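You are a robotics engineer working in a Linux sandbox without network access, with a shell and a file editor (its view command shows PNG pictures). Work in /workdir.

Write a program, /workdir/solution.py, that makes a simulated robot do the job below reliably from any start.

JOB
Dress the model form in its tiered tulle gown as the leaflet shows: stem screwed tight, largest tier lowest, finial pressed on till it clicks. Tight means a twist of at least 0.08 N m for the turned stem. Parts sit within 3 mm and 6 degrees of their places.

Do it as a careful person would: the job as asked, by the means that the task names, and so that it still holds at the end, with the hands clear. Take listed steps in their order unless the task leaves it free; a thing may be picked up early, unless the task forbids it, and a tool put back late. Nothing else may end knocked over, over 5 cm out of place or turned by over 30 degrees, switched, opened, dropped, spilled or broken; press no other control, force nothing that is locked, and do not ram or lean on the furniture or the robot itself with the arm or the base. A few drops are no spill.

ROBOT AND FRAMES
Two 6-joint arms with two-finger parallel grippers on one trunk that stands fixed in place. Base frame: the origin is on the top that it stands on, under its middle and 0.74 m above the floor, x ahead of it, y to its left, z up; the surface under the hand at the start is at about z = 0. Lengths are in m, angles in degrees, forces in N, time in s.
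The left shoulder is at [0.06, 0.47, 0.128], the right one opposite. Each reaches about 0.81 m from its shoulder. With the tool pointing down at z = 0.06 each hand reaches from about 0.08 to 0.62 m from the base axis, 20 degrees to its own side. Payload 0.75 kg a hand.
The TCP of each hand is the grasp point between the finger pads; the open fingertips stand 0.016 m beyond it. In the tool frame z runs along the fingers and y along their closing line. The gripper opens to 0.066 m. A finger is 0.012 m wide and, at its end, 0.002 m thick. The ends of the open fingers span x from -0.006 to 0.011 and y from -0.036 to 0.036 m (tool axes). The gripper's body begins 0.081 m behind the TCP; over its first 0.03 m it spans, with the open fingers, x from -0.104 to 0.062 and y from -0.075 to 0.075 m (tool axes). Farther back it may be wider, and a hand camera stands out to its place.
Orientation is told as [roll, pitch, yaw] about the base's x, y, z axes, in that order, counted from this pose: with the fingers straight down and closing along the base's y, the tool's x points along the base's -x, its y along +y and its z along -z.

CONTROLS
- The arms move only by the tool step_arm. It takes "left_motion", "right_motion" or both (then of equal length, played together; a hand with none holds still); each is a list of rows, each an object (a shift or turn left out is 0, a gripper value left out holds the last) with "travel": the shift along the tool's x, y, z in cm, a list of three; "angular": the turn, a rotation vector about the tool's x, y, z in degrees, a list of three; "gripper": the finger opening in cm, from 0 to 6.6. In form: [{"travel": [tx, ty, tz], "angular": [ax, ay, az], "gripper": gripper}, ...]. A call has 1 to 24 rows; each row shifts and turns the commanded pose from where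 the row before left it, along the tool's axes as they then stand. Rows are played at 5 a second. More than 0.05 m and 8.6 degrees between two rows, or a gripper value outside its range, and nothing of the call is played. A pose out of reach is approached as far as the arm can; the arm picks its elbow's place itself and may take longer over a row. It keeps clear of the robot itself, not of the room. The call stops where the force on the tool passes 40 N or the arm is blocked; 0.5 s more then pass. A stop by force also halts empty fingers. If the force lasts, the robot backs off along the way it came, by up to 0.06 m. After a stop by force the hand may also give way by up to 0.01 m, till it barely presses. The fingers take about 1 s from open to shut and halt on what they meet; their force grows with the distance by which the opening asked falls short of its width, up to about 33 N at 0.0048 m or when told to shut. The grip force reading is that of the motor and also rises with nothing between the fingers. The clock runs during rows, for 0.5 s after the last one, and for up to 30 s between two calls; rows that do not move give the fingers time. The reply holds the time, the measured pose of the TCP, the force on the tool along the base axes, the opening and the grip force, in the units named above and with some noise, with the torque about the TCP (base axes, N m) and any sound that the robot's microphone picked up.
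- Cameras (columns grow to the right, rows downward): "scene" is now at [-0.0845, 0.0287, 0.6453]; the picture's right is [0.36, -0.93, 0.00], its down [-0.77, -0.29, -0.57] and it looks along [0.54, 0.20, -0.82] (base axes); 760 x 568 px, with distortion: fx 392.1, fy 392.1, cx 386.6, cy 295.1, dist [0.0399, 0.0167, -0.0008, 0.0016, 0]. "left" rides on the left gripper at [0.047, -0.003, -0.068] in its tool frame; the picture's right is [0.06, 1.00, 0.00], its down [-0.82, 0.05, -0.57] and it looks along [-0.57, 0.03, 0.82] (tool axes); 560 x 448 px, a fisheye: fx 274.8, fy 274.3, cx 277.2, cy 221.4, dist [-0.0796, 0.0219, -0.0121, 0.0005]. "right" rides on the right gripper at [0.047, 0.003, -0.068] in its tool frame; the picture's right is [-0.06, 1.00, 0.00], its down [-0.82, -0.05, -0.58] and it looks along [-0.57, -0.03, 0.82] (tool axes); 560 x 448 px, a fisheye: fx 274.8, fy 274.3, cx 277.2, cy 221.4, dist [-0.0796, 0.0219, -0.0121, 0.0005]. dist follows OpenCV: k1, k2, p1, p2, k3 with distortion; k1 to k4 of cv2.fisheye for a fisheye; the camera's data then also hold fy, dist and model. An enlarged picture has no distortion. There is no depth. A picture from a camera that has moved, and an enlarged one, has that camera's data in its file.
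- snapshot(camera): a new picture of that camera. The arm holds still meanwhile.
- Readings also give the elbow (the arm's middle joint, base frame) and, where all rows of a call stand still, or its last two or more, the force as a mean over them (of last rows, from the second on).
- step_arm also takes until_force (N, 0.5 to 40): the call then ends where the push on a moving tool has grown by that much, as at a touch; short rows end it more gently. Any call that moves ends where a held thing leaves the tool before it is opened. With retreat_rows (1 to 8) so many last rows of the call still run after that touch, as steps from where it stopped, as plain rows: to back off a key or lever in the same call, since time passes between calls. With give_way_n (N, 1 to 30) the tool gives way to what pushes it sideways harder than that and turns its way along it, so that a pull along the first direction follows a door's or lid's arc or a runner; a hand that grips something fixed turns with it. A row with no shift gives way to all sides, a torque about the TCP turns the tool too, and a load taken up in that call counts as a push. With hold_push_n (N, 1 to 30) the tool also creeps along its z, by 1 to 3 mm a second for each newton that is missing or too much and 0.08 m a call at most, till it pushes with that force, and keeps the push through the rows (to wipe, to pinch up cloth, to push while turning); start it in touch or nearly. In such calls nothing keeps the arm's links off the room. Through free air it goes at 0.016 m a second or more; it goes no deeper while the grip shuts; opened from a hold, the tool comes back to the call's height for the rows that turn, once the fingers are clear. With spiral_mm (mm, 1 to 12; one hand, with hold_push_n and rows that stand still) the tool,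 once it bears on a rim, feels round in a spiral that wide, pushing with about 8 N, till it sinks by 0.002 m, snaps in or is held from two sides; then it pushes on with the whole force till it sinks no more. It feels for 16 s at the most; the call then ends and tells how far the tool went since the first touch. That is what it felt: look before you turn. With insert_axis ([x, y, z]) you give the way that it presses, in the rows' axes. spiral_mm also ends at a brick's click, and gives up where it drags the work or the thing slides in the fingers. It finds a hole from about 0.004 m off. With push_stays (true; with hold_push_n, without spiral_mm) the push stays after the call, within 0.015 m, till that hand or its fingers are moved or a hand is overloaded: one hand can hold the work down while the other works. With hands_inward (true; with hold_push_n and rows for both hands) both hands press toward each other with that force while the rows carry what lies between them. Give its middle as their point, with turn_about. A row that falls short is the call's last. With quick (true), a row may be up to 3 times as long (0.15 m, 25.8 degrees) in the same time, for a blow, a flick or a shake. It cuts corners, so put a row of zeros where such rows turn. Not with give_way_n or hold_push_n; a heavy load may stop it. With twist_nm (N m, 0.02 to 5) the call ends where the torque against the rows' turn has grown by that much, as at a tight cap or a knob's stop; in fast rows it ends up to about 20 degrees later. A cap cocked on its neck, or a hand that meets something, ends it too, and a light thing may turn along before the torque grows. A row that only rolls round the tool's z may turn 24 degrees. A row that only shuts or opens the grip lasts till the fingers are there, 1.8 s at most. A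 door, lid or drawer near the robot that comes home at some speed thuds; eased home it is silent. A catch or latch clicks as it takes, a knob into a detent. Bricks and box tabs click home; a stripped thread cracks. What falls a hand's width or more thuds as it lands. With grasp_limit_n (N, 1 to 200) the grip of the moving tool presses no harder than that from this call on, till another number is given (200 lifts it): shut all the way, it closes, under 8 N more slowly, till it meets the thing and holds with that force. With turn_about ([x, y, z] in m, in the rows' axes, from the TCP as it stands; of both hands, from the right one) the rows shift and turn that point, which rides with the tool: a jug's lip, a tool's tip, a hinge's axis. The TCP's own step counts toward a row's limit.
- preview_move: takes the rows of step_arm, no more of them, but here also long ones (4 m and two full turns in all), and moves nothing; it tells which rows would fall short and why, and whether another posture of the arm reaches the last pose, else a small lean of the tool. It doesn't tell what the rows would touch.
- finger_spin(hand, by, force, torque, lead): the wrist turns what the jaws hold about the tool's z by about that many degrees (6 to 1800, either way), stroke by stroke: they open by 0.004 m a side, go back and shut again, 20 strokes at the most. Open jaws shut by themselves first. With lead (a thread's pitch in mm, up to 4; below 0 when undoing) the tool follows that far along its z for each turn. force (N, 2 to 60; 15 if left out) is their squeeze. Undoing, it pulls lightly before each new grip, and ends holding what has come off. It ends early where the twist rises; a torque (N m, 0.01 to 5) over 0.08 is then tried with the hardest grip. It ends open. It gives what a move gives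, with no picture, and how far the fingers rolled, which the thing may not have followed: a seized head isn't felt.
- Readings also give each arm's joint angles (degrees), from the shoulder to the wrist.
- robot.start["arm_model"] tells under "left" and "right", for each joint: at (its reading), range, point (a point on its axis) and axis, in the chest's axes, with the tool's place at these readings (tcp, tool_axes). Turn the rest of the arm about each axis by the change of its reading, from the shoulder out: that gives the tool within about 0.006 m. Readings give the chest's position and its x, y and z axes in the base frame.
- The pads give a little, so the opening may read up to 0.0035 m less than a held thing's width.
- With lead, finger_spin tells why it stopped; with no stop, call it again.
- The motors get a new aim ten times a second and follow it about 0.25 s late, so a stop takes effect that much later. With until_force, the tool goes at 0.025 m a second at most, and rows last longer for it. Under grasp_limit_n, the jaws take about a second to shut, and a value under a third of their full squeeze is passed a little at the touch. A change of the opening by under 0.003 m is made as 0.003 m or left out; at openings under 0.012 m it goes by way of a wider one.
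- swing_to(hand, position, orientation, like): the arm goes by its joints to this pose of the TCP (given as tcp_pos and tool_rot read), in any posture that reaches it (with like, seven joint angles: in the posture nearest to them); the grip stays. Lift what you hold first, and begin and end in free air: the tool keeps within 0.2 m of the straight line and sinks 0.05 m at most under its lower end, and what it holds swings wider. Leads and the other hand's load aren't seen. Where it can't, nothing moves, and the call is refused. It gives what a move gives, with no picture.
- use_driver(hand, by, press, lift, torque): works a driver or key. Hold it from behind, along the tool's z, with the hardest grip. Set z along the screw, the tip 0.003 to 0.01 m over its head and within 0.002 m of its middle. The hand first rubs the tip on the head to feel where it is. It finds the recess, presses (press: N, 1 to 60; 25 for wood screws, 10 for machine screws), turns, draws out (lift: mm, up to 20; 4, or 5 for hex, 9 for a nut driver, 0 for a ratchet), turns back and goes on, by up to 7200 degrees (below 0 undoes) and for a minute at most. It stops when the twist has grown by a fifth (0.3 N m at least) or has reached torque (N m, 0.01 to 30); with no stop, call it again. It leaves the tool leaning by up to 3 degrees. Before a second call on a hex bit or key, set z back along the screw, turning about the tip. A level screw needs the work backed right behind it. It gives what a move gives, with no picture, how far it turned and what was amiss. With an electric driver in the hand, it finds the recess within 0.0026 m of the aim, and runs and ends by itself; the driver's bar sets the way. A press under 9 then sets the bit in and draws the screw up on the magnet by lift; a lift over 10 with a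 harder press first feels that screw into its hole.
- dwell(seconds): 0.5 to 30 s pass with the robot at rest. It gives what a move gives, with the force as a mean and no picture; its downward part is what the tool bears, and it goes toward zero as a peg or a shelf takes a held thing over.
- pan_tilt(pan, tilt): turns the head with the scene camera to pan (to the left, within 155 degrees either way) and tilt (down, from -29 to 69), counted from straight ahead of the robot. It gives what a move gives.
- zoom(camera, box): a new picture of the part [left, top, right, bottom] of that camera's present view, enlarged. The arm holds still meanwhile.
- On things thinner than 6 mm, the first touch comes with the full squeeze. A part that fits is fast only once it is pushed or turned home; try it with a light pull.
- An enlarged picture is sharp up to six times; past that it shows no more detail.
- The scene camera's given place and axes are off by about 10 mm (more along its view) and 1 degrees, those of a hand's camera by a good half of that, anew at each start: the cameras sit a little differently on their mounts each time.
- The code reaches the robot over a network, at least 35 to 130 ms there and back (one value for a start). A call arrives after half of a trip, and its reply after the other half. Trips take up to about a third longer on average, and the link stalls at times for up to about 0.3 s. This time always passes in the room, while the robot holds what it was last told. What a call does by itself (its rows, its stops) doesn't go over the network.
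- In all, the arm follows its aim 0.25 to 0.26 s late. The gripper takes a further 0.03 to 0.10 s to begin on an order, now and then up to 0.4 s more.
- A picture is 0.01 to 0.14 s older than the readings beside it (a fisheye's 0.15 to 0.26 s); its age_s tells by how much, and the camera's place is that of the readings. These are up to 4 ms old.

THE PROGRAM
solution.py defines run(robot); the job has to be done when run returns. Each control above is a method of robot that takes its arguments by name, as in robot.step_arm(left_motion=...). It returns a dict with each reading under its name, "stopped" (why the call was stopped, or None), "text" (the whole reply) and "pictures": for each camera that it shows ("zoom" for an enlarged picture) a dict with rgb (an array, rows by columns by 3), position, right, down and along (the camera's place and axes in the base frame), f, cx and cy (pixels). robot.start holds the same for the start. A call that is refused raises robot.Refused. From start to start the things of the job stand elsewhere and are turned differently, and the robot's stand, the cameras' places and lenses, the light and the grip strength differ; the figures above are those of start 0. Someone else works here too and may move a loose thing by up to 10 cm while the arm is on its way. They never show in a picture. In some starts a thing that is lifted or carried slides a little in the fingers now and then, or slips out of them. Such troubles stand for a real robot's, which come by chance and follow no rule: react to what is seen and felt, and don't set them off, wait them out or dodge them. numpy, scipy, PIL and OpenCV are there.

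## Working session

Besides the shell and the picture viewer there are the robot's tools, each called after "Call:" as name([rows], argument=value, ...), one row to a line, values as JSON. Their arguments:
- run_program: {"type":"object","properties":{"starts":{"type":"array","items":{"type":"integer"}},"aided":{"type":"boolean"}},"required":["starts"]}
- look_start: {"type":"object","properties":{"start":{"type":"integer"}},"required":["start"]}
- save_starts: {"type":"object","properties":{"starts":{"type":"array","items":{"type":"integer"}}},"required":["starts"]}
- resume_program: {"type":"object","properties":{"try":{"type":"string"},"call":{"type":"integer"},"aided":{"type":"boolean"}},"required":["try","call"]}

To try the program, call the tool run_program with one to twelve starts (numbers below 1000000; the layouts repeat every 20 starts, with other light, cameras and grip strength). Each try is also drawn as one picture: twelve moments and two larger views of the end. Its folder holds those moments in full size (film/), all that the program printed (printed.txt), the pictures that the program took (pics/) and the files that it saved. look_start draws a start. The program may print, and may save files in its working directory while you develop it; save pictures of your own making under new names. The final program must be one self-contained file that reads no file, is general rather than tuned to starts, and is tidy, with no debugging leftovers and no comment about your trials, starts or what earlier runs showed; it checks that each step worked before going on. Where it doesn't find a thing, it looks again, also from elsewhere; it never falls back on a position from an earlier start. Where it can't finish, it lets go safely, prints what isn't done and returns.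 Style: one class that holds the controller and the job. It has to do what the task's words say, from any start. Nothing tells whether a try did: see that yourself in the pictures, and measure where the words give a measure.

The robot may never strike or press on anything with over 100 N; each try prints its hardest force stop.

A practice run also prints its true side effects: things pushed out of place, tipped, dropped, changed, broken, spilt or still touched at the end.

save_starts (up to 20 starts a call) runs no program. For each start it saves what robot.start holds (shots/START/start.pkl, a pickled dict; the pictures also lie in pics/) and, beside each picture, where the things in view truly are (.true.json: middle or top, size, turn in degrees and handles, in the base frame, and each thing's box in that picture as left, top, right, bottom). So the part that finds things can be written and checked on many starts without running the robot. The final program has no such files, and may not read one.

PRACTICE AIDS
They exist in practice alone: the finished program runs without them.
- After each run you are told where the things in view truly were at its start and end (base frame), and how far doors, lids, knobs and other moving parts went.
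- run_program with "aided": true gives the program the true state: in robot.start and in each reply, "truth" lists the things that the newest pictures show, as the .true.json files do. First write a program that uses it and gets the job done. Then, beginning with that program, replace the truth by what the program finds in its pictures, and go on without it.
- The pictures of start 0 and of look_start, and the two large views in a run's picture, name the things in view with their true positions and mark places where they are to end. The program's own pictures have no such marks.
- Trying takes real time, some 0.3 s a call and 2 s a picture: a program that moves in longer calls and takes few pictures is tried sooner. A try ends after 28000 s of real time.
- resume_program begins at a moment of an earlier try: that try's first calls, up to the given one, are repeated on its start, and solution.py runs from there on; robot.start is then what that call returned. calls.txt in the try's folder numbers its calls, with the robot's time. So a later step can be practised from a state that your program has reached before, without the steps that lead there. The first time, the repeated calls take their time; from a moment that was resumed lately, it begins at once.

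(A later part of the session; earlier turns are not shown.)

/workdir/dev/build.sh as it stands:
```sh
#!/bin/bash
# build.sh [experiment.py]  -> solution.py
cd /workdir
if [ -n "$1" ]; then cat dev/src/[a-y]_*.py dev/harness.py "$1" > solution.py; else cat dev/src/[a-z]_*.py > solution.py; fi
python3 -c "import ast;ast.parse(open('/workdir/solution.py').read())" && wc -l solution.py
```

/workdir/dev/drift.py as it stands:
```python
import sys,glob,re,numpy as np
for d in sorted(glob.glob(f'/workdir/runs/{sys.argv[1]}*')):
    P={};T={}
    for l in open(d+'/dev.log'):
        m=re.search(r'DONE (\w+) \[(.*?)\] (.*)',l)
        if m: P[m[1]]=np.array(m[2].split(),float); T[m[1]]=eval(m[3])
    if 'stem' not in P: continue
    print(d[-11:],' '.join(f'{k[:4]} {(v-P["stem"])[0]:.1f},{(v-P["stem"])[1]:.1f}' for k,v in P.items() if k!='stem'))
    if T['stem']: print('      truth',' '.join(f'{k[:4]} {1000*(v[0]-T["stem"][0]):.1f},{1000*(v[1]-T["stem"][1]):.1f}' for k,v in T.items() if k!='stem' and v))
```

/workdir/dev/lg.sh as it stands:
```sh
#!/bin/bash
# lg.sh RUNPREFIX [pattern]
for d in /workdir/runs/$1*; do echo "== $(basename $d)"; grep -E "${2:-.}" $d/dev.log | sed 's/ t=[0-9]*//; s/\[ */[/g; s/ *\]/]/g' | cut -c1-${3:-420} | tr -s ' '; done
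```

Call:
run_program(starts=[68,69,70,71,72,73,74,75,76,77,78,79], aided=true)

```text
start 68: the program ran to its end; ended at 772 s after 1089 calls; force stops 0; side effects: none; picture: runs/038_start68/film.png
truly, at the start (base frame, m): model form foot middle [0.31, 0.155, 0.017], turned -97.0 degrees; hoop cage middle [0.139, -0.038, 0.038], turned 38.0 degrees; largest tulle tier middle [0.398, 0.557, 0.056], turned 93.0 degrees; large tulle tier middle [0.399, 0.328, 0.046], turned 87.0 degrees; medium tulle tier middle [0.402, -0.017, 0.04], turned 34.0 degrees; small tulle tier middle [0.455, 0.164, 0.033], turned 94.0 degrees; satin sash middle [0.119, 0.198, 0.014], turned 166.0 degrees; model bodice middle [0.164, 0.59, 0.04], turned -4.0 degrees; neck ruff middle [0.197, 0.42, 0.006], turned 50.0 degrees; pearl choker middle [0.205, 0.095, 0.004], turned -58.0 degrees; turned stem middle [0.186, 0.285, 0.014], turned -76.0 degrees; neck finial middle [0.262, 0.261, 0.01], turned 79.0 degrees; feed block middle [0.445, -0.4, 0.027], turned -90.0 degrees; thumb nut middle [0.445, -0.495, 0.008], turned 90.0 degrees; thumb nut middle [0.445, -0.56, 0.008], turned 90.0 degrees; fluter leaflet middle [0.629, -0.47, 0.133], turned -90.0 degrees
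truly, at the end (base frame, m): model form foot middle [0.31, 0.154, 0.017], turned -97.0 degrees; hoop cage middle [0.311, 0.154, 0.058], turned 29.0 degrees; largest tulle tier middle [0.311, 0.154, 0.062], turned 26.0 degrees; large tulle tier middle [0.311, 0.154, 0.094], turned 57.0 degrees; medium tulle tier middle [0.311, 0.154, 0.123], turned 25.0 degrees; small tulle tier middle [0.311, 0.155, 0.152], turned 135.0 degrees; satin sash middle [0.311, 0.154, 0.186], turned 137.0 degrees; model bodice middle [0.309, 0.154, 0.228], turned -104.0 degrees; neck ruff middle [0.31, 0.153, 0.246], turned 90.0 degrees; pearl choker middle [0.31, 0.153, 0.255], turned 75.0 degrees; turned stem middle [0.31, 0.154, 0.046], turned 134.0 degrees; neck finial middle [0.31, 0.154, 0.273], turned 130.0 degrees; thumb nut middle [0.445, -0.495, 0.008], turned 90.0 degrees; feed block middle [0.445, -0.4, 0.027], turned -90.0 degrees; thumb nut middle [0.445, -0.56, 0.008], turned 90.0 degrees; rubber buffer middle [0.295, -0.318, 0.007], turned -90.0 degrees
The form is dressed.

start 69: the program ran to its end; ended at 820 s after 741 calls; force stops 0; side effects: none; picture: runs/038_start69/film.png
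truly, at the start (base frame, m): model form foot middle [0.327, 0.033, 0.017], turned -60.0 degrees; hoop cage middle [0.138, -0.095, 0.038], turned -51.0 degrees; largest tulle tier middle [0.42, 0.467, 0.056], turned -179.0 degrees; large tulle tier middle [0.406, 0.266, 0.046], turned 88.0 degrees; medium tulle tier middle [0.466, -0.168, 0.04], turned -174.0 degrees; small tulle tier middle [0.465, 0.08, 0.033], turned 90.0 degrees; satin sash middle [0.204, 0.209, 0.014], turned 142.0 degrees; model bodice middle [0.165, 0.049, 0.04], turned -38.0 degrees; neck ruff middle [0.26, 0.425, 0.006], turned 114.0 degrees; pearl choker middle [0.282, -0.161, 0.004], turned -129.0 degrees; turned stem middle [0.336, 0.138, 0.014], turned -94.0 degrees; neck finial middle [0.132, 0.214, 0.01], turned -148.0 degrees; double bearing middle [0.295, -0.25, 0.015], turned -90.0 degrees; half bearing middle [0.22, -0.25, 0.008], turned -90.0 degrees; double bearing middle [0.295, -0.306, 0.015], turned -90.0 degrees; fluter yoke middle [0.39, -0.325, 0.014], turned -90.0 degrees
truly, at the end (base frame, m): model form foot middle [0.328, 0.032, 0.017], turned -61.0 degrees; hoop cage middle [0.328, 0.032, 0.058], turned -68.0 degrees; largest tulle tier middle [0.328, 0.032, 0.062], turned 131.0 degrees; large tulle tier middle [0.328, 0.032, 0.094], turned 77.0 degrees; medium tulle tier middle [0.328, 0.032, 0.123], turned -155.0 degrees; small tulle tier middle [0.328, 0.032, 0.152], turned 120.0 degrees; satin sash middle [0.328, 0.031, 0.186], turned 142.0 degrees; model bodice middle [0.328, 0.03, 0.228], turned -7.0 degrees; neck ruff middle [0.328, 0.031, 0.246], turned -174.0 degrees; pearl choker middle [0.328, 0.031, 0.255], turned 81.0 degrees; turned stem middle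 [0.328, 0.032, 0.046], turned -154.0 degrees; neck finial middle [0.328, 0.031, 0.273], turned 113.0 degrees; rubber buffer middle [0.295, -0.418, 0.007], turned -90.0 degrees; feed block middle [0.445, -0.5, 0.027], turned -90.0 degrees; half bearing middle [0.22, -0.418, 0.008], turned -90.0 degrees; rubber buffer middle [0.295, -0.362, 0.007], turned -90.0 degrees
Setback: the hoop cage is not where it was
The form is dressed.

start 70: the program ran to its end; ended at 786 s after 859 calls; force stops 0; side effects: none; picture: runs/038_start70/film.png
truly, at the start (base frame, m): model form foot middle [0.3, 0.095, 0.017], turned -90.0 degrees; hoop cage middle [0.184, -0.12, 0.038], turned 45.0 degrees; largest tulle tier middle [0.407, 0.466, 0.056], turned 72.0 degrees; large tulle tier middle [0.44, 0.255, 0.046], turned 90.0 degrees; medium tulle tier middle [0.385, -0.106, 0.04], turned -101.0 degrees; small tulle tier middle [0.445, 0.079, 0.033], turned 34.0 degrees; satin sash middle [0.159, 0.009, 0.014], turned 179.0 degrees; model bodice middle [0.201, 0.265, 0.04], turned 164.0 degrees; neck ruff middle [0.293, 0.27, 0.006], turned -167.0 degrees; pearl choker middle [0.163, 0.155, 0.004], turned 90.0 degrees; turned stem middle [0.104, 0.083, 0.014], turned 177.0 degrees; neck finial middle [0.183, 0.323, 0.01], turned -37.0 degrees; feed block middle [0.445, -0.5, 0.027], turned -90.0 degrees; rubber buffer middle [0.295, -0.418, 0.007], turned -90.0 degrees; thumb nut middle [0.445, -0.595, 0.008], turned 90.0 degrees; fluter yoke middle [0.39, -0.325, 0.014], turned -90.0 degrees
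truly, at the end (base frame, m): model form foot middle [0.3, 0.094, 0.017], turned -90.0 degrees; hoop cage middle [0.3, 0.094, 0.058], turned 64.0 degrees; largest tulle tier middle [0.301, 0.094, 0.062], turned 12.0 degrees; large tulle tier middle [0.301, 0.093, 0.094], turned 48.0 degrees; medium tulle tier middle [0.3, 0.093, 0.123], turned -100.0 degrees; small tulle tier middle [0.3, 0.094, 0.152], turned 64.0 degrees; satin sash middle [0.3, 0.094, 0.186], turned 179.0 degrees; model bodice middle [0.3, 0.095, 0.228], turned 165.0 degrees; neck ruff middle [0.299, 0.093, 0.246], turned 155.0 degrees; pearl choker middle [0.3, 0.094, 0.255], turned 156.0 degrees; turned stem middle [0.3, 0.094, 0.046], turned -126.0 degrees; neck finial middle [0.299, 0.094, 0.273], turned 132.0 degrees; rubber buffer middle [0.295, -0.418, 0.007], turned -90.0 degrees; half bearing middle [0.22, -0.418, 0.008], turned -90.0 degrees; feed block middle [0.445, -0.5, 0.027], turned -90.0 degrees; rubber buffer middle [0.295, -0.362, 0.007], turned -90.0 degrees
Setback: the turned stem is not where it was
The form is dressed.

start 71: the program ran to its end; ended at 796 s after 871 calls; force stops 0; side effects: none; picture: runs/038_start71/film.png
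truly, at the start (base frame, m): model form foot middle [0.325, 0.122, 0.017], turned -13.0 degrees; hoop cage middle [0.151, -0.024, 0.038], turned 10.0 degrees; largest tulle tier middle [0.419, 0.504, 0.056], turned 79.0 degrees; large tulle tier middle [0.434, 0.31, 0.046], turned 91.0 degrees; medium tulle tier middle [0.345, -0.077, 0.04], turned -86.0 degrees; small tulle tier middle [0.459, 0.12, 0.033], turned 88.0 degrees; satin sash middle [0.192, 0.148, 0.014], turned 37.0 degrees; model bodice middle [0.309, 0.333, 0.04], turned -107.0 degrees; neck ruff middle [0.167, 0.375, 0.006], turned -179.0 degrees; pearl choker middle [0.236, 0.342, 0.004], turned -79.0 degrees; turned stem middle [0.168, 0.227, 0.014], turned -6.0 degrees; neck finial middle [0.17, 0.074, 0.01], turned -167.0 degrees; feed block middle [0.445, -0.45, 0.027], turned -90.0 degrees; thumb nut middle [0.445, -0.545, 0.008], turned 90.0 degrees; thumb nut middle [0.445, -0.61, 0.008], turned 90.0 degrees; rubber buffer middle [0.295, -0.368, 0.007], turned -90.0 degrees
truly, at the end (base frame, m): model form foot middle [0.325, 0.121, 0.017], turned -14.0 degrees; hoop cage middle [0.325, 0.12, 0.058], turned -10.0 degrees; largest tulle tier middle [0.325, 0.12, 0.062], turned 29.0 degrees; large tulle tier middle [0.325, 0.12, 0.094], turned 61.0 degrees; medium tulle tier middle [0.326, 0.12, 0.123], turned -76.0 degrees; small tulle tier middle [0.325, 0.12, 0.152], turned 118.0 degrees; satin sash middle [0.325, 0.119, 0.186], turned 7.0 degrees; model bodice middle [0.324, 0.12, 0.228], turned -123.0 degrees; neck ruff middle [0.325, 0.119, 0.246], turned 82.0 degrees; pearl choker middle [0.326, 0.119, 0.255], turned -87.0 degrees; turned stem middle [0.325, 0.121, 0.046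], turned 117.0 degrees; neck finial middle [0.325, 0.119, 0.273], turned 116.0 degrees; feed block middle [0.445, -0.45, 0.027], turned -90.0 degrees; rubber buffer middle [0.295, -0.368, 0.007], turned -90.0 degrees; half bearing middle [0.22, -0.368, 0.008], turned -90.0 degrees; thumb nut middle [0.445, -0.545, 0.008], turned 90.0 degrees
The form is dressed.

start 72: the program ran to its end; ended at 953 s after 847 calls; force stops 0; side effects: none; picture: runs/038_start72/film.png
truly, at the start (base frame, m): model form foot middle [0.314, 0.013, 0.017], turned 34.0 degrees; hoop cage middle [0.149, -0.014, 0.038], turned 173.0 degrees; largest tulle tier middle [0.41, 0.488, 0.056], turned 64.0 degrees; large tulle tier middle [0.435, 0.239, 0.046], turned 89.0 degrees; medium tulle tier middle [0.392, -0.151, 0.04], turned 80.0 degrees; small tulle tier middle [0.459, 0.083, 0.033], turned 91.0 degrees; satin sash middle [0.156, 0.364, 0.014], turned -145.0 degrees; model bodice middle [0.247, 0.559, 0.014], turned 130.0 degrees; neck ruff middle [0.142, 0.215, 0.006], turned -145.0 degrees; pearl choker middle [0.161, 0.113, 0.004], turned -55.0 degrees; turned stem middle [0.227, 0.216, 0.014], turned 144.0 degrees; neck finial middle [0.321, 0.157, 0.01], turned -98.0 degrees; feed block middle [0.445, -0.5, 0.027], turned -90.0 degrees; rubber buffer middle [0.295, -0.418, 0.007], turned -90.0 degrees; thumb nut middle [0.445, -0.595, 0.008], turned 90.0 degrees; fluter yoke middle [0.39, -0.325, 0.014], turned -90.0 degrees
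truly, at the end (base frame, m): model form foot middle [0.314, 0.012, 0.017], turned 33.0 degrees; largest tulle tier middle [0.314, 0.011, 0.062], turned -6.0 degrees; large tulle tier middle [0.314, 0.011, 0.094], turned 60.0 degrees; medium tulle tier middle [0.314, 0.011, 0.123], turned 100.0 degrees; small tulle tier middle [0.314, 0.01, 0.152], turned 122.0 degrees; satin sash middle [0.313, 0.01, 0.186], turned -34.0 degrees; model bodice middle [0.314, 0.011, 0.228], turned 130.0 degrees; neck ruff middle [0.313, 0.011, 0.246], turned -15.0 degrees; pearl choker middle [0.313, 0.011, 0.255], turned -5.0 degrees; turned stem middle [0.314, 0.012, 0.046], turned 153.0 degrees; neck finial middle [0.313, 0.01, 0.273], turned 164.0 degrees; rubber buffer middle [0.295, -0.418, 0.007], turned -90.0 degrees; feed block middle [0.445, -0.5, 0.027], turned -90.0 degrees; half bearing middle [0.22, -0.418, 0.008], turned -90.0 degrees; rubber buffer middle [0.295, -0.362, 0.007], turned -90.0 degrees; half bearing middle [0.22, -0.362, 0.008], turned -90.0 degrees
Setback: the bodice does not go onto the satin sash
The form is dressed.

start 73: the program ran to its end; ended at 728 s after 804 calls; force stops 0; side effects: none; picture: runs/038_start73/film.png
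truly, at the start (base frame, m): model form foot middle [0.304, 0.102, 0.017], turned -88.0 degrees; hoop cage middle [0.274, -0.087, 0.038], turned 13.0 degrees; largest tulle tier middle [0.405, 0.482, 0.056], turned 25.0 degrees; large tulle tier middle [0.408, 0.273, 0.046], turned 97.0 degrees; medium tulle tier middle [0.475, -0.148, 0.04], turned -145.0 degrees; small tulle tier middle [0.457, 0.044, 0.033], turned 95.0 degrees; satin sash middle [0.123, 0.279, 0.014], turned 22.0 degrees; model bodice middle [0.192, 0.371, 0.04], turned 173.0 degrees; neck ruff middle [0.197, 0.518, 0.006], turned 173.0 degrees; pearl choker middle [0.252, 0.207, 0.004], turned 36.0 degrees; turned stem middle [0.114, 0.192, 0.014], turned 127.0 degrees; neck finial middle [0.264, 0.353, 0.01], turned 8.0 degrees; feed block middle [0.445, -0.5, 0.027], turned -90.0 degrees; rubber buffer middle [0.295, -0.418, 0.007], turned -90.0 degrees; thumb nut middle [0.445, -0.595, 0.008], turned 90.0 degrees; fluter yoke middle [0.39, -0.325, 0.014], turned -90.0 degrees
truly, at the end (base frame, m): model form foot middle [0.304, 0.102, 0.017], turned -88.0 degrees; hoop cage middle [0.304, 0.102, 0.058], turned 23.0 degrees; largest tulle tier middle [0.304, 0.102, 0.062], turned -35.0 degrees; large tulle tier middle [0.304, 0.102, 0.094], turned 66.0 degrees; medium tulle tier middle [0.305, 0.102, 0.123], turned -125.0 degrees; small tulle tier middle [0.304, 0.101, 0.152], turned 66.0 degrees; satin sash middle [0.305, 0.101, 0.186], turned -8.0 degrees; model bodice middle [0.305, 0.102, 0.228], turned 154.0 degrees; neck ruff middle [0.305, 0.1, 0.246], turned 103.0 degrees; pearl choker middle [0.304, 0.101, 0.255], turned -47.0 degrees; turned stem middle [0.304, 0.102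, 0.046], turned -30.0 degrees; neck finial middle [0.305, 0.101, 0.273], turned 128.0 degrees; rubber buffer middle [0.295, -0.418, 0.007], turned -90.0 degrees; feed block middle [0.445, -0.5, 0.027], turned -90.0 degrees; half bearing middle [0.22, -0.418, 0.008], turned -90.0 degrees; rubber buffer middle [0.295, -0.362, 0.007], turned -90.0 degrees
The form is dressed.

start 74: the program ran to its end; ended at 820 s after 934 calls; force stops 0; side effects: none; picture: runs/038_start74/film.png
truly, at the start (base frame, m): model form foot middle [0.338, 0.088, 0.017], turned -85.0 degrees; hoop cage middle [0.186, -0.087, 0.038], turned 155.0 degrees; largest tulle tier middle [0.416, 0.479, 0.056], turned 87.0 degrees; large tulle tier middle [0.417, 0.267, 0.046], turned 164.0 degrees; medium tulle tier middle [0.412, -0.088, 0.04], turned 30.0 degrees; small tulle tier middle [0.465, 0.08, 0.033], turned 90.0 degrees; satin sash middle [0.15, 0.241, 0.014], turned 4.0 degrees; model bodice middle [0.072, 0.225, 0.04], turned 20.0 degrees; neck ruff middle [0.021, 0.321, 0.006], turned -108.0 degrees; pearl choker middle [0.137, 0.045, 0.004], turned 9.0 degrees; turned stem middle [0.226, 0.201, 0.014], turned 107.0 degrees; neck finial middle [0.281, 0.302, 0.01], turned -177.0 degrees; feed block middle [0.445, -0.5, 0.027], turned -90.0 degrees; rubber buffer middle [0.295, -0.418, 0.007], turned -90.0 degrees; thumb nut middle [0.445, -0.595, 0.008], turned 90.0 degrees; fluter yoke middle [0.39, -0.325, 0.014], turned -90.0 degrees
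truly, at the end (base frame, m): model form foot middle [0.338, 0.087, 0.017], turned -86.0 degrees; largest tulle tier middle [0.338, 0.086, 0.062], turned 37.0 degrees; large tulle tier middle [0.339, 0.087, 0.094], turned 143.0 degrees; medium tulle tier middle [0.339, 0.087, 0.123], turned 31.0 degrees; small tulle tier middle [0.338, 0.087, 0.152], turned 80.0 degrees; satin sash middle [0.339, 0.086, 0.186], turned -5.0 degrees; model bodice middle [0.34, 0.086, 0.228], turned 71.0 degrees; neck ruff middle [0.339, 0.087, 0.246], turned 133.0 degrees; pearl choker middle [0.339, 0.086, 0.255], turned 59.0 degrees; turned stem middle [0.338, 0.087, 0.046], turned -71.0 degrees; neck finial middle [0.339, 0.086, 0.273], turned 132.0 degrees; rubber buffer middle [0.295, -0.418, 0.007], turned -90.0 degrees; half bearing middle [0.22, -0.418, 0.008], turned -90.0 degrees; feed block middle [0.445, -0.5, 0.027], turned -90.0 degrees; rubber buffer middle [0.295, -0.362, 0.007], turned -90.0 degrees; half bearing middle [0.22, -0.362, 0.008], turned -90.0 degrees
Setback: the turned stem is not where it was
The form is dressed.

start 75: the program ran to its end; ended at 725 s after 636 calls; force stops 0; side effects: none; picture: runs/038_start75/film.png
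truly, at the start (base frame, m): model form foot middle [0.3, 0.08, 0.017], turned -99.0 degrees; hoop cage middle [0.207, -0.093, 0.038], turned -43.0 degrees; largest tulle tier middle [0.407, 0.452, 0.056], turned 94.0 degrees; large tulle tier middle [0.442, 0.234, 0.046], turned 90.0 degrees; medium tulle tier middle [0.433, -0.08, 0.04], turned 94.0 degrees; small tulle tier middle [0.442, 0.079, 0.033], turned -80.0 degrees; satin sash middle [0.299, 0.267, 0.014], turned -165.0 degrees; model bodice middle [0.203, 0.337, 0.04], turned 162.0 degrees; neck ruff middle [0.244, 0.428, 0.006], turned -54.0 degrees; pearl choker middle [0.317, 0.182, 0.004], turned -37.0 degrees; turned stem middle [0.191, 0.179, 0.014], turned -94.0 degrees; neck finial middle [0.243, 0.213, 0.01], turned 74.0 degrees; feed block middle [0.445, -0.5, 0.027], turned -90.0 degrees; rubber buffer middle [0.295, -0.418, 0.007], turned -90.0 degrees; thumb nut middle [0.445, -0.595, 0.008], turned 90.0 degrees; fluter yoke middle [0.39, -0.325, 0.014], turned -90.0 degrees
truly, at the end (base frame, m): model form foot middle [0.3, 0.08, 0.017], turned -99.0 degrees; largest tulle tier middle [0.3, 0.08, 0.062], turned 33.0 degrees; large tulle tier middle [0.301, 0.079, 0.094], turned 50.0 degrees; medium tulle tier middle [0.301, 0.08, 0.123], turned 113.0 degrees; small tulle tier middle [0.301, 0.08, 0.152], turned -142.0 degrees; satin sash middle [0.301, 0.079, 0.186], turned 134.0 degrees; model bodice middle [0.302, 0.08, 0.228], turned 141.0 degrees; neck ruff middle [0.301, 0.079, 0.246], turned -85.0 degrees; pearl choker middle [0.3, 0.079, 0.255], turned 92.0 degrees; turned stem middle [0.3, 0.08, 0.046], turned -163.0 degrees; neck finial middle [0.301, 0.079, 0.273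], turned 120.0 degrees; rubber buffer middle [0.295, -0.418, 0.007], turned -90.0 degrees; half bearing middle [0.22, -0.418, 0.008], turned -90.0 degrees; feed block middle [0.445, -0.5, 0.027], turned -90.0 degrees; rubber buffer middle [0.295, -0.362, 0.007], turned -90.0 degrees; half bearing middle [0.22, -0.362, 0.008], turned -90.0 degrees
The form is dressed.

start 76: the program ran to its end; ended at 887 s after 1109 calls; force stops 0; side effects: none; picture: runs/038_start76/film.png
truly, at the start (base frame, m): model form foot middle [0.322, 0.076, 0.017], turned -10.0 degrees; hoop cage middle [0.155, -0.143, 0.038], turned 87.0 degrees; largest tulle tier middle [0.43, 0.44, 0.056], turned 90.0 degrees; large tulle tier middle [0.436, 0.24, 0.046], turned 91.0 degrees; medium tulle tier middle [0.451, -0.133, 0.04], turned 93.0 degrees; small tulle tier middle [0.46, 0.078, 0.033], turned 86.0 degrees; satin sash middle [0.269, 0.368, 0.014], turned -161.0 degrees; model bodice middle [0.249, 0.217, 0.04], turned -3.0 degrees; neck ruff middle [0.248, 0.467, 0.006], turned -86.0 degrees; pearl choker middle [0.224, 0.024, 0.004], turned 61.0 degrees; turned stem middle [0.157, 0.365, 0.014], turned -60.0 degrees; neck finial middle [0.312, 0.42, 0.01], turned -174.0 degrees; double bearing middle [0.295, -0.25, 0.015], turned -90.0 degrees; half bearing middle [0.22, -0.25, 0.008], turned -90.0 degrees; double bearing middle [0.295, -0.306, 0.015], turned -90.0 degrees; half bearing middle [0.22, -0.306, 0.008], turned -90.0 degrees
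truly, at the end (base frame, m): model form foot middle [0.323, 0.075, 0.017], turned -11.0 degrees; hoop cage middle [0.323, 0.074, 0.058], turned 67.0 degrees; largest tulle tier middle [0.324, 0.075, 0.062], turned 25.0 degrees; large tulle tier middle [0.324, 0.074, 0.094], turned 70.0 degrees; medium tulle tier middle [0.324, 0.075, 0.123], turned 114.0 degrees; small tulle tier middle [0.324, 0.074, 0.152], turned 97.0 degrees; satin sash middle [0.324, 0.074, 0.186], turned 150.0 degrees; model bodice middle [0.324, 0.073, 0.228], turned -3.0 degrees; neck ruff middle [0.325, 0.074, 0.246], turned -115.0 degrees; pearl choker middle [0.324, 0.074, 0.255], turned 1.0 degrees; turned stem middle [0.323, 0.075, 0.046], turned 0.0 degrees; neck finial middle [0.324, 0.074, 0.273], turned 73.0 degrees; rubber buffer middle [0.295, -0.418, 0.007], turned -90.0 degrees; feed block middle [0.445, -0.5, 0.027], turned -90.0 degrees; half bearing middle [0.22, -0.418, 0.008], turned -90.0 degrees; rubber buffer middle [0.295, -0.362, 0.007], turned -90.0 degrees
Setback: the turned stem is not where it was
The form is dressed.

start 77: the program ran to its end; ended at 825 s after 860 calls; force stops 0; side effects: none; picture: runs/038_start77/film.png
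truly, at the start (base frame, m): model form foot middle [0.284, 0.057, 0.017], turned -88.0 degrees; hoop cage middle [0.219, -0.125, 0.038], turned -52.0 degrees; largest tulle tier middle [0.363, 0.459, 0.056], turned -121.0 degrees; large tulle tier middle [0.431, 0.251, 0.046], turned 90.0 degrees; medium tulle tier middle [0.401, -0.136, 0.04], turned -111.0 degrees; small tulle tier middle [0.423, 0.056, 0.033], turned -11.0 degrees; satin sash middle [0.126, 0.007, 0.014], turned -14.0 degrees; model bodice middle [0.077, 0.186, 0.04], turned -71.0 degrees; neck ruff middle [0.308, 0.25, 0.006], turned -175.0 degrees; pearl choker middle [0.292, 0.144, 0.004], turned 171.0 degrees; turned stem middle [0.214, 0.256, 0.014], turned 154.0 degrees; neck finial middle [0.2, 0.491, 0.01], turned -109.0 degrees; double bearing middle [0.295, -0.25, 0.015], turned -90.0 degrees; half bearing middle [0.22, -0.25, 0.008], turned -90.0 degrees; chalk cartridge middle [0.395, 0.635, 0.022], turned 90.0 degrees; gown leaflet middle [0.629, 0.195, 0.133], turned -90.0 degrees
truly, at the end (base frame, m): model form foot middle [0.284, 0.056, 0.017], turned -88.0 degrees; largest tulle tier middle [0.284, 0.056, 0.062], turned 179.0 degrees; large tulle tier middle [0.284, 0.055, 0.094], turned 50.0 degrees; medium tulle tier middle [0.284, 0.056, 0.123], turned -92.0 degrees; small tulle tier middle [0.284, 0.056, 0.152], turned -71.0 degrees; satin sash middle [0.283, 0.055, 0.186], turned 55.0 degrees; model bodice middle [0.283, 0.054, 0.228], turned -53.0 degrees; neck ruff middle [0.283, 0.056, 0.246], turned 163.0 degrees; pearl choker middle [0.283, 0.055, 0.255], turned -160.0 degrees; turned stem middle [0.284, 0.056, 0.046], turned -170.0 degrees; neck finial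 middle [0.284, 0.055, 0.273], turned 135.0 degrees; rubber buffer middle [0.295, -0.418, 0.007], turned -90.0 degrees; half bearing middle [0.22, -0.418, 0.008], turned -90.0 degrees; feed block middle [0.445, -0.5, 0.027], turned -90.0 degrees; rubber buffer middle [0.295, -0.362, 0.007], turned -90.0 degrees; half bearing middle [0.22, -0.362, 0.008], turned -90.0 degrees
Setback: the right arm stopped: stopped in row 24 (right hand): the arm was blocked; the commanded pose is now the measured one
The form is dressed.

start 78: the program ran to its end; ended at 819 s after 693 calls; force stops 0; side effects: none; picture: runs/038_start78/film.png
truly, at the start (base frame, m): model form foot middle [0.282, 0.074, 0.017], turned -93.0 degrees; hoop cage middle [0.207, -0.124, 0.038], turned -60.0 degrees; largest tulle tier middle [0.425, 0.442, 0.056], turned 86.0 degrees; large tulle tier middle [0.44, 0.255, 0.046], turned 90.0 degrees; medium tulle tier middle [0.381, -0.15, 0.04], turned -170.0 degrees; small tulle tier middle [0.442, 0.089, 0.033], turned 158.0 degrees; satin sash middle [0.221, 0.341, 0.014], turned 159.0 degrees; model bodice middle [0.162, 0.074, 0.04], turned -48.0 degrees; neck ruff middle [0.175, 0.189, 0.006], turned -117.0 degrees; pearl choker middle [0.317, 0.233, 0.004], turned -66.0 degrees; turned stem middle [0.281, 0.336, 0.014], turned -170.0 degrees; neck finial middle [0.081, 0.171, 0.01], turned 25.0 degrees; feed block middle [0.445, -0.5, 0.027], turned -90.0 degrees; rubber buffer middle [0.295, -0.418, 0.007], turned -90.0 degrees; thumb nut middle [0.445, -0.595, 0.008], turned 90.0 degrees; fluter yoke middle [0.39, -0.325, 0.014], turned -90.0 degrees
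truly, at the end (base frame, m): model form foot middle [0.282, 0.073, 0.017], turned -93.0 degrees; hoop cage middle [0.283, 0.073, 0.058], turned -40.0 degrees; largest tulle tier middle [0.283, 0.073, 0.062], turned 24.0 degrees; large tulle tier middle [0.283, 0.074, 0.094], turned 50.0 degrees; medium tulle tier middle [0.283, 0.074, 0.123], turned -140.0 degrees; small tulle tier middle [0.283, 0.073, 0.152], turned 179.0 degrees; satin sash middle [0.283, 0.073, 0.186], turned 39.0 degrees; model bodice middle [0.282, 0.072, 0.228], turned -80.0 degrees; neck ruff middle [0.283, 0.072, 0.246], turned -166.0 degrees; pearl choker middle [0.283, 0.072, 0.255], turned -144.0 degrees; turned stem middle [0.282, 0.073, 0.046], turned 154.0 degrees; neck finial middle [0.283, 0.072, 0.273], turned 106.0 degrees; rubber buffer middle [0.295, -0.418, 0.007], turned -90.0 degrees; half bearing middle [0.22, -0.418, 0.008], turned -90.0 degrees; feed block middle [0.445, -0.5, 0.027], turned -90.0 degrees; rubber buffer middle [0.295, -0.362, 0.007], turned -90.0 degrees
Setback: the left arm stopped: stopped in row 10 (left hand): the held thing left the tool; the commanded pose is now the measured one
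The form is dressed.

start 79: the program ran to its end; ended at 857 s after 1062 calls; force stops 0; side effects: none; picture: runs/038_start79/film.png
truly, at the start (base frame, m): model form foot middle [0.32, 0.072, 0.017], turned 95.0 degrees; hoop cage middle [0.226, -0.102, 0.038], turned -106.0 degrees; largest tulle tier middle [0.494, 0.462, 0.056], turned -72.0 degrees; large tulle tier middle [0.42, 0.247, 0.046], turned 89.0 degrees; medium tulle tier middle [0.422, -0.115, 0.04], turned -114.0 degrees; small tulle tier middle [0.448, 0.059, 0.033], turned 90.0 degrees; satin sash middle [0.285, 0.257, 0.014], turned -51.0 degrees; model bodice middle [0.181, 0.547, 0.04], turned -129.0 degrees; neck ruff middle [0.181, 0.302, 0.006], turned 100.0 degrees; pearl choker middle [0.197, 0.015, 0.004], turned -152.0 degrees; turned stem middle [0.296, 0.175, 0.014], turned 68.0 degrees; neck finial middle [0.139, 0.123, 0.01], turned 129.0 degrees; feed block middle [0.445, -0.5, 0.027], turned -90.0 degrees; rubber buffer middle [0.295, -0.418, 0.007], turned -90.0 degrees; thumb nut middle [0.445, -0.595, 0.008], turned 90.0 degrees; fluter yoke middle [0.39, -0.325, 0.014], turned -90.0 degrees
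truly, at the end (base frame, m): model form foot middle [0.321, 0.07, 0.017], turned 93.0 degrees; hoop cage middle [0.321, 0.069, 0.058], turned -107.0 degrees; largest tulle tier middle [0.321, 0.069, 0.062], turned -134.0 degrees; large tulle tier middle [0.321, 0.07, 0.094], turned 60.0 degrees; medium tulle tier middle [0.321, 0.07, 0.123], turned -94.0 degrees; small tulle tier middle [0.321, 0.069, 0.152], turned 70.0 degrees; satin sash middle [0.321, 0.069, 0.186], turned -52.0 degrees; model bodice middle [0.322, 0.07, 0.228], turned 140.0 degrees; neck ruff middle [0.321, 0.069, 0.246], turned 81.0 degrees; pearl choker middle [0.322, 0.069, 0.255], turned 126.0 degrees; turned stem middle [0.321, 0.07, 0.046], turned 117.0 degrees; neck finial middle [0.321, 0.069, 0.273], turned -47.0 degrees; rubber buffer middle [0.295, -0.418, 0.007], turned -90.0 degrees; feed block middle [0.445, -0.5, 0.027], turned -90.0 degrees; half bearing middle [0.22, -0.418, 0.008], turned -90.0 degrees; rubber buffer middle [0.295, -0.362, 0.007], turned -90.0 degrees
The form is dressed.
```

```bash
cd /workdir/dev; ./build.sh; rm -rf src_bak4; cp -r src src_bak4; ./lg.sh 038 'SCREW' 700 | sed 's/.*SCREW//' | awk '{n=split($0,a,"|"); if(n>1) print n-1, "strokes ...|" a[n-1] "|" a[n]; else printf "%s ", $2}' | cut -c1-260; python3 drift.py 038 | grep -v truth | cut -c1-190;  for d in ../runs/038*; do echo -n "$(basename $d): "; grep LOWER $d/dev.log | awk '{printf "%s:%s ", $4, $6}'; echo; done
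```

```text
1667 solution.py
038_start68 4 strokes ...| -5 1 2 -2 2 1 -1 -1 3 -1 4 1 -1 7 -2 1 <F9 ff33> | 1 4 -1 2 2 2 -1 4 -2 2 -1 4 8 17 (11) (16) (15) (15) <F5 ff33>
038_start69 4 strokes ...| 0 -1 0 1 -3 2 3 -4 1 2 3 1 1 5 3 3 <F8 ff23> | -1 1 3 2 1 3 -2 -1 2 3 1 3 7 17 (15) (16) (12) (10) <F4 ff23>
038_start70 4 strokes ...| 2 3 2 0 6 -2 -2 -3 -2 1 -1 -1 4 -1 2 -1 <F10 ff33> | 6 3 2 5 3 4 6 -1 -3 3 3 2 4 6 14 (14) (17) (12) (15) <F7 ff33>
038_start71 4 strokes ...| 2 3 -1 -2 7 2 5 0 0 3 3 3 3 4 4 5 <F9 ff33> | 8 4 3 4 3 3 2 2 4 1 3 6 7 11 (7) 36 (28) (25) (24) (25) <F0 ff33>
038_start72 4 strokes ...| -1 1 2 2 7 2 3 0 2 -2 5 -1 2 -2 1 2 <F0 ff30> | 1 3 4 0 3 2 4 1 -1 2 2 2 1 9 37 (29) (31) (27) (28) <F13 ff29>
038_start73 4 strokes ...| 2 1 4 -3 3 6 3 -1 5 3 6 2 6 1 1 0 <F5 ff27> | 4 3 3 5 3 2 3 2 3 4 3 2 14 (13) (14) (12) (17) <F4 ff27>
038_start74 4 strokes ...| 2 3 -6 -2 0 -5 2 1 0 -1 -1 3 -2 -1 -1 -2 <F9 ff24> | 3 5 -1 6 4 7 6 1 2 0 -1 2 8 27 (24) (19) (22) (22) <F-0 ff24>
038_start75 4 strokes ...| 0 0 -2 -1 1 0 1 -3 -2 4 2 4 1 3 3 4 <F5 ff24> | 1 0 2 -1 6 3 2 8 -1 -1 1 4 -1 7 19 (17) (19) (18) (10) <F3 ff24>
038_start76 4 strokes ...| 6 3 3 4 0 6 3 1 6 2 2 1 6 2 -1 -1 <F1 ff30> | 2 7 6 9 3 1 5 5 3 1 3 2 7 18 (13) (11) (8) (8) 33 (33) (25) (25) (24) <F4 ff30>
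038_start77 4 strokes ...| -3 2 -2 2 2 3 0 0 -1 1 1 3 5 5 3 4 <F11 ff25> | 0 5 3 -1 0 1 5 2 0 4 2 2 9 13 (11) (16) (10) (11) 21 (21) (22) (18) (22) <F6 ff25>
038_start78 4 strokes ...| 4 2 3 2 6 5 -2 4 3 5 3 2 0 8 2 2 <F6 ff24> | 3 6 3 4 5 1 4 7 -1 2 -1 -2 8 28 (17) (20) (14) (12) <F7 ff25>
038_start79 4 strokes ...| -1 5 8 5 6 5 5 6 4 2 -1 -3 6 -3 1 -1 <F5 ff33> | 2 5 2 7 2 2 1 5 0 -1 3 2 8 14 (14) (10) (12) (12) 38 (34) (29) (26) (24) <F7 ff33>
038_start68 cage -0.3,0.3 larg -0.2,0.0 larg 0.1,0.3 medi -0.1,0.0 smal 0.1,0.3 sash -0.6,0.5 bodi -0.5,-0.5 ruff -1.5,-0.3 chok -1.0,-0.7 fini -1.0,-0.2
038_start69 cage -1.1,0.1 larg 0.0,0.1 larg -0.2,0.0 medi -0.5,-0.4 smal 0.3,-0.3 sash -0.3,-0.1 bodi 0.5,-1.1 ruff 0.3,-0.8 chok -0.1,-1.4 fini 0.6,-1.2
038_start70 cage -0.4,-0.1 larg 0.2,-0.6 larg 0.1,-1.0 medi -0.1,-0.5 smal -0.7,-0.5 sash -0.6,0.1 bodi -1.0,0.3 ruff -0.8,0.0 chok -0.7,-0.3 fini -1.2,-0.8
038_start71 cage 0.0,-0.3 larg -1.1,-0.6 larg -0.7,-0.8 medi -0.3,-0.5 smal -0.2,-1.1 sash -0.5,-0.2 bodi -0.1,-1.8 ruff 0.1,-1.5 chok 0.3,-2.3 fini -0.4,-1.6
038_start72 cage 2.5,0.4 larg 1.4,0.4 larg 0.9,0.1 medi 0.9,-0.5 smal 1.4,0.1 sash 1.5,0.3 bodi 1.1,0.0 ruff 1.2,-0.3 chok 1.6,-0.2 fini 0.8,-0.3
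038_start73 cage 0.4,-0.8 larg 0.1,-0.2 larg -0.1,0.1 medi -1.0,-0.6 smal 0.2,0.4 sash 0.4,0.6 bodi 0.3,0.0 ruff 0.2,-0.1 chok 0.3,0.1 fini -0.1,-0.4
038_start74 cage 0.1,-0.3 larg -0.2,-0.4 larg 0.1,-0.1 medi 0.6,0.0 smal -0.1,-0.2 sash -0.4,-0.1 bodi 0.4,0.2 ruff 0.6,0.0 chok -0.4,0.3 fini 0.1,0.1
038_start75 cage -0.3,-0.2 larg 0.2,0.3 larg 0.3,-0.9 medi 0.1,-0.6 smal -0.1,-0.2 sash -0.2,-0.1 bodi -0.2,-0.3 ruff -0.3,-0.6 chok -0.2,-1.4 fini -0.1,-0.5
038_start76 cage -0.4,0.4 larg 0.4,-0.2 larg 0.4,-0.7 medi 0.0,-0.4 smal 0.2,-0.8 sash 0.1,0.0 bodi 0.4,-0.9 ruff 0.7,-1.4 chok 0.6,-1.7 fini 0.8,-0.9
038_start77 cage -0.1,-0.5 larg -0.1,0.4 larg -0.1,-1.0 medi 0.3,-0.8 smal -0.6,-0.3 sash -1.3,-0.2 bodi -1.1,-0.7 ruff -1.7,0.1 chok -1.4,-1.1 fini -1.6,-0.4
038_start78 cage 0.2,-0.9 larg -0.1,-1.2 larg -0.6,-0.4 medi 0.3,-0.5 smal 0.1,-0.6 sash -0.6,-0.3 bodi 0.2,-1.4 ruff 0.1,-1.5 chok -0.2,-1.9 fini 0.0,-1.8
038_start79 cage -0.1,-1.3 larg -0.4,-0.8 larg -0.3,-0.6 medi -0.3,-1.2 smal 0.1,-0.4 sash -0.9,-0.1 bodi 0.1,-0.4 ruff 0.3,-1.0 chok 0.5,-0.6 fini -0.1,-0.9
038_start68: stem:2.8 cage:-0.6 largest:0.2 large:0.2 medium:0.1 small:-0.5 sash:-0.2 bodice:-0.9 ruff:26.5 ruff:-1.2 choker:-0.4 finial:-0.5 
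038_start69: stem:3.5 cage:9.7 cage:0.0 largest:0.1 large:-0.2 medium:0.3 small:-0.5 sash:-1.1 bodice:-0.8 ruff:-1.5 choker:-0.9 finial:0.7 
038_start70: stem:0.2 cage:0.1 largest:0.4 large:-0.2 medium:11.2 medium:0.4 small:-0.3 sash:-0.6 bodice:-0.3 ruff:-1.1 choker:-1.4 finial:1.2 
038_start71: stem:2.9 cage:-0.6 largest:0.2 large:-0.1 medium:0.3 small:-0.0 sash:-0.4 bodice:-0.6 ruff:0.4 choker:-1.3 finial:1.3 
038_start72: stem:2.3 cage:-0.1 largest:0.6 large:0.2 medium:-0.6 small:-0.0 sash:-1.1 bodice:12.1 bodice:11.8 bodice:11.8 bodice:11.6 bodice:12.0 bodice:11.9 bodice:11.8 bodice:12.0 bodice:12.0 bodice:11.6 bodice:-0.4 ruff:-1.4 choker:-0.3 finial:1.0 
038_start73: stem:2.2 cage:-0.6 largest:0.1 large:0.1 medium:11.8 medium:0.1 small:0.1 sash:-0.4 bodice:-0.4 ruff:-0.5 choker:-0.8 finial:1.3 
038_start74: stem:4.5 cage:-0.5 largest:0.2 large:0.2 medium:0.3 small:0.1 sash:-0.1 bodice:-0.5 ruff:-2.1 choker:-1.4 finial:1.2 
038_start75: stem:12.6 stem:3.0 cage:-0.7 largest:-0.4 large:-0.6 medium:0.7 small:-0.7 sash:-0.8 bodice:-0.8 ruff:-1.4 choker:-0.5 finial:0.8 
038_start76: stem:4.3 cage:1.1 largest:0.3 large:0.2 medium:-0.2 small:-0.3 sash:-0.1 bodice:-0.3 ruff:-1.2 choker:-0.1 finial:1.4 
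038_start77: stem:0.5 cage:-0.0 largest:0.1 large:0.3 medium:0.9 small:-0.1 sash:-0.6 bodice:-0.8 ruff:-1.2 choker:-0.2 finial:0.4 
038_start78: stem:2.5 cage:-0.4 largest:-0.0 large:0.1 medium:0.5 small:-0.2 sash:-0.1 bodice:12.7 bodice:12.8 bodice:12.7 bodice:0.3 ruff:-1.1 choker:-0.4 finial:1.6 
038_start79: stem:4.0 cage:-0.2 largest:0.2 large:0.2 medium:0.5 small:-0.1 sash:-0.6 bodice:11.6 bodice:-1.0 ruff:-1.0 choker:-0.5 finial:0.9 
```

```bash
cd /workdir/dev; ./lg.sh 038 'PRINT Setback|PRESS' 330; grep -h "DONE" ../runs/038_start71/dev.log
```

```text
== 038_start68
[1085] PRESS 293.6:5:w13.3 293.5:9:w13.3 293.3:11:w13.3 293.2:15:w13.3 292.7:13:w13.3 292.8:12:w13.3 292.7:12:w13.3 292.5:14:w13.3 291.8:15:w13.3 291.6:10:w13.3 291.8:6:w13.3
== 038_start69
[301] PRINT Setback: the hoop cage is not where it was
[737] PRESS 294.3:0:w13.3 293.4:4:w13.3 293.1:8:w13.3 293.4:2:w13.3 293.9:0:w13.3 293.2:1:w13.3 293.1:-0:w13.3 293.0:2:w13.3 293.2:3:w13.3 293.2:5:w13.3 293.1:11:w13.3 292.3:14:w13.0 291.6:13:w13.0 290.1:12:w13.0 289.8:19:w13.0 289.8:10:w13.0 289.8:5:w13.0
== 038_start70
[162] PRINT Setback: the turned stem is not where it was
[855] PRESS 293.8:8:w12.9 294.0:6:w12.9 293.7:5:w12.9 293.6:7:w12.9 293.4:9:w12.9 293.1:15:w12.9 291.5:14:w12.9 291.4:15:w12.9 289.4:15:w12.9 289.5:13:w12.9 290.0:5:w12.9
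== 038_start71
[867] PRESS 294.5:3:w12.9 294.4:5:w12.9 294.1:10:w12.9 294.5:4:w12.9 294.3:4:w12.9 293.8:13:w12.7 292.3:14:w12.9 292.0:14:w12.9 291.6:16:w12.9 291.2:15:w12.9 291.0:14:w12.9 289.5:13:w12.7 289.4:19:w12.7 289.8:5:w12.7
== 038_start72
[652] PRINT Setback: the bodice does not go onto the satin sash
[843] PRESS 295.7:3:w13.2 293.5:-0:w13.2 293.2:9:w13.2 293.1:12:w13.2 293.1:11:w13.2 292.5:15:w13.2 291.3:14:w12.9 289.6:16:w12.9 289.6:15:w12.9 290.0:1:w12.9
== 038_start73
[800] PRESS 294.3:3:w13.3 294.3:1:w13.3 294.2:6:w13.3 294.1:6:w13.3 294.0:9:w13.3 293.8:15:w13.3 292.4:15:w13.3 292.2:15:w13.3 289.2:16:w12.9 289.5:3:w12.9
== 038_start74
[338] PRINT Setback: the turned stem is not where it was
[930] PRESS 291.1:10:w12.9 291.1:11:w12.9 290.7:14:w12.9 289.3:14:w12.9 289.5:8:w12.9 290.0:3:w12.9
== 038_start75
[632] PRESS 294.1:4:w13.4 293.7:6:w13.4 293.6:5:w13.4 293.6:7:w13.4 293.5:10:w13.4 293.3:11:w13.4 293.4:13:w13.4 293.2:15:w13.4 291.2:17:w13.4 291.0:8:w13.4
== 038_start76
[248] PRINT Setback: the turned stem is not where it was
[1105] PRESS 293.6:10:w13.2 293.5:9:w13.2 293.4:12:w13.2 293.3:14:w13.2 293.2:12:w13.2 292.0:15:w13.2 292.1:11:w13.2 292.2:9:w13.2 292.1:10:w13.2 292.1:9:w13.2 292.3:3:w13.2
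== 038_start77
[2] PRINT Setback: the right arm stopped: stopped in row 24 (right hand): the arm was blocked; the commanded pose is now the measured one
[856] PRESS 294.7:6:w13.0 294.7:4:w13.0 294.6:5:w13.0 293.8:12:w13.0 292.7:13:w13.0 292.4:13:w13.0 292.5:14:w13.0 289.3:14:w13.0 289.4:9:w13.0 290.0:2:w13.0
== 038_start78
[479] PRINT Setback: the left arm stopped: stopped in row 10 (left hand): the held thing left the tool; the commanded pose is now the measured one
[689] PRESS 294.2:5:w13.1 294.4:5:w13.1 294.2:4:w13.1 294.2:6:w13.1 294.2:8:w13.0 294.1:10:w13.0 292.5:14:w13.0 290.9:16:w13.0 291.0:13:w13.0 289.5:13:w13.0 289.6:8:w13.0 289.7:3:w13.0
== 038_start79
[1057] PRESS 292.9:2:w12.9 292.5:9:w12.9 292.3:12:w12.9 292.7:13:w12.9 292.7:10:w12.9 292.8:7:w12.9 292.4:10:w12.9 292.3:11:w12.9 292.3:14:w12.9 291.2:16:w12.9 291.5:10:w12.9 291.6:5:w12.9
[370 t=288] DONE stem [325.4 116.9  46.3] [0.325, 0.121, 0.046]
[427 t=357] DONE cage [325.4 116.6  79.8] [0.326, 0.121, 0.058]
[456 t=394] DONE largest [324.3 116.3 104.1] [0.325, 0.12, 0.062]
[489 t=436] DONE large [324.7 116.1 126.2] [0.325, 0.12, 0.094]
[523 t=482] DONE medium [325.1 116.4 148. ] [0.326, 0.12, 0.123]
[556 t=520] DONE small [325.2 115.8 170.4] [0.325, 0.12, 0.152]
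[590 t=563] DONE sash [324.9 116.7 185.8] [0.325, 0.121, 0.186]
[621 t=602] DONE bodice [325.3 115.1 254. ] [0.325, 0.12, 0.228]
[682 t=644] DONE ruff [325.5 115.4 247.9] [0.326, 0.12, 0.246]
[716 t=685] DONE choker [325.7 114.6 255.2] [0.326, 0.119, 0.255]
[868 t=789] DONE finial [325.  115.3 273.4] [0.325, 0.119, 0.273]
```

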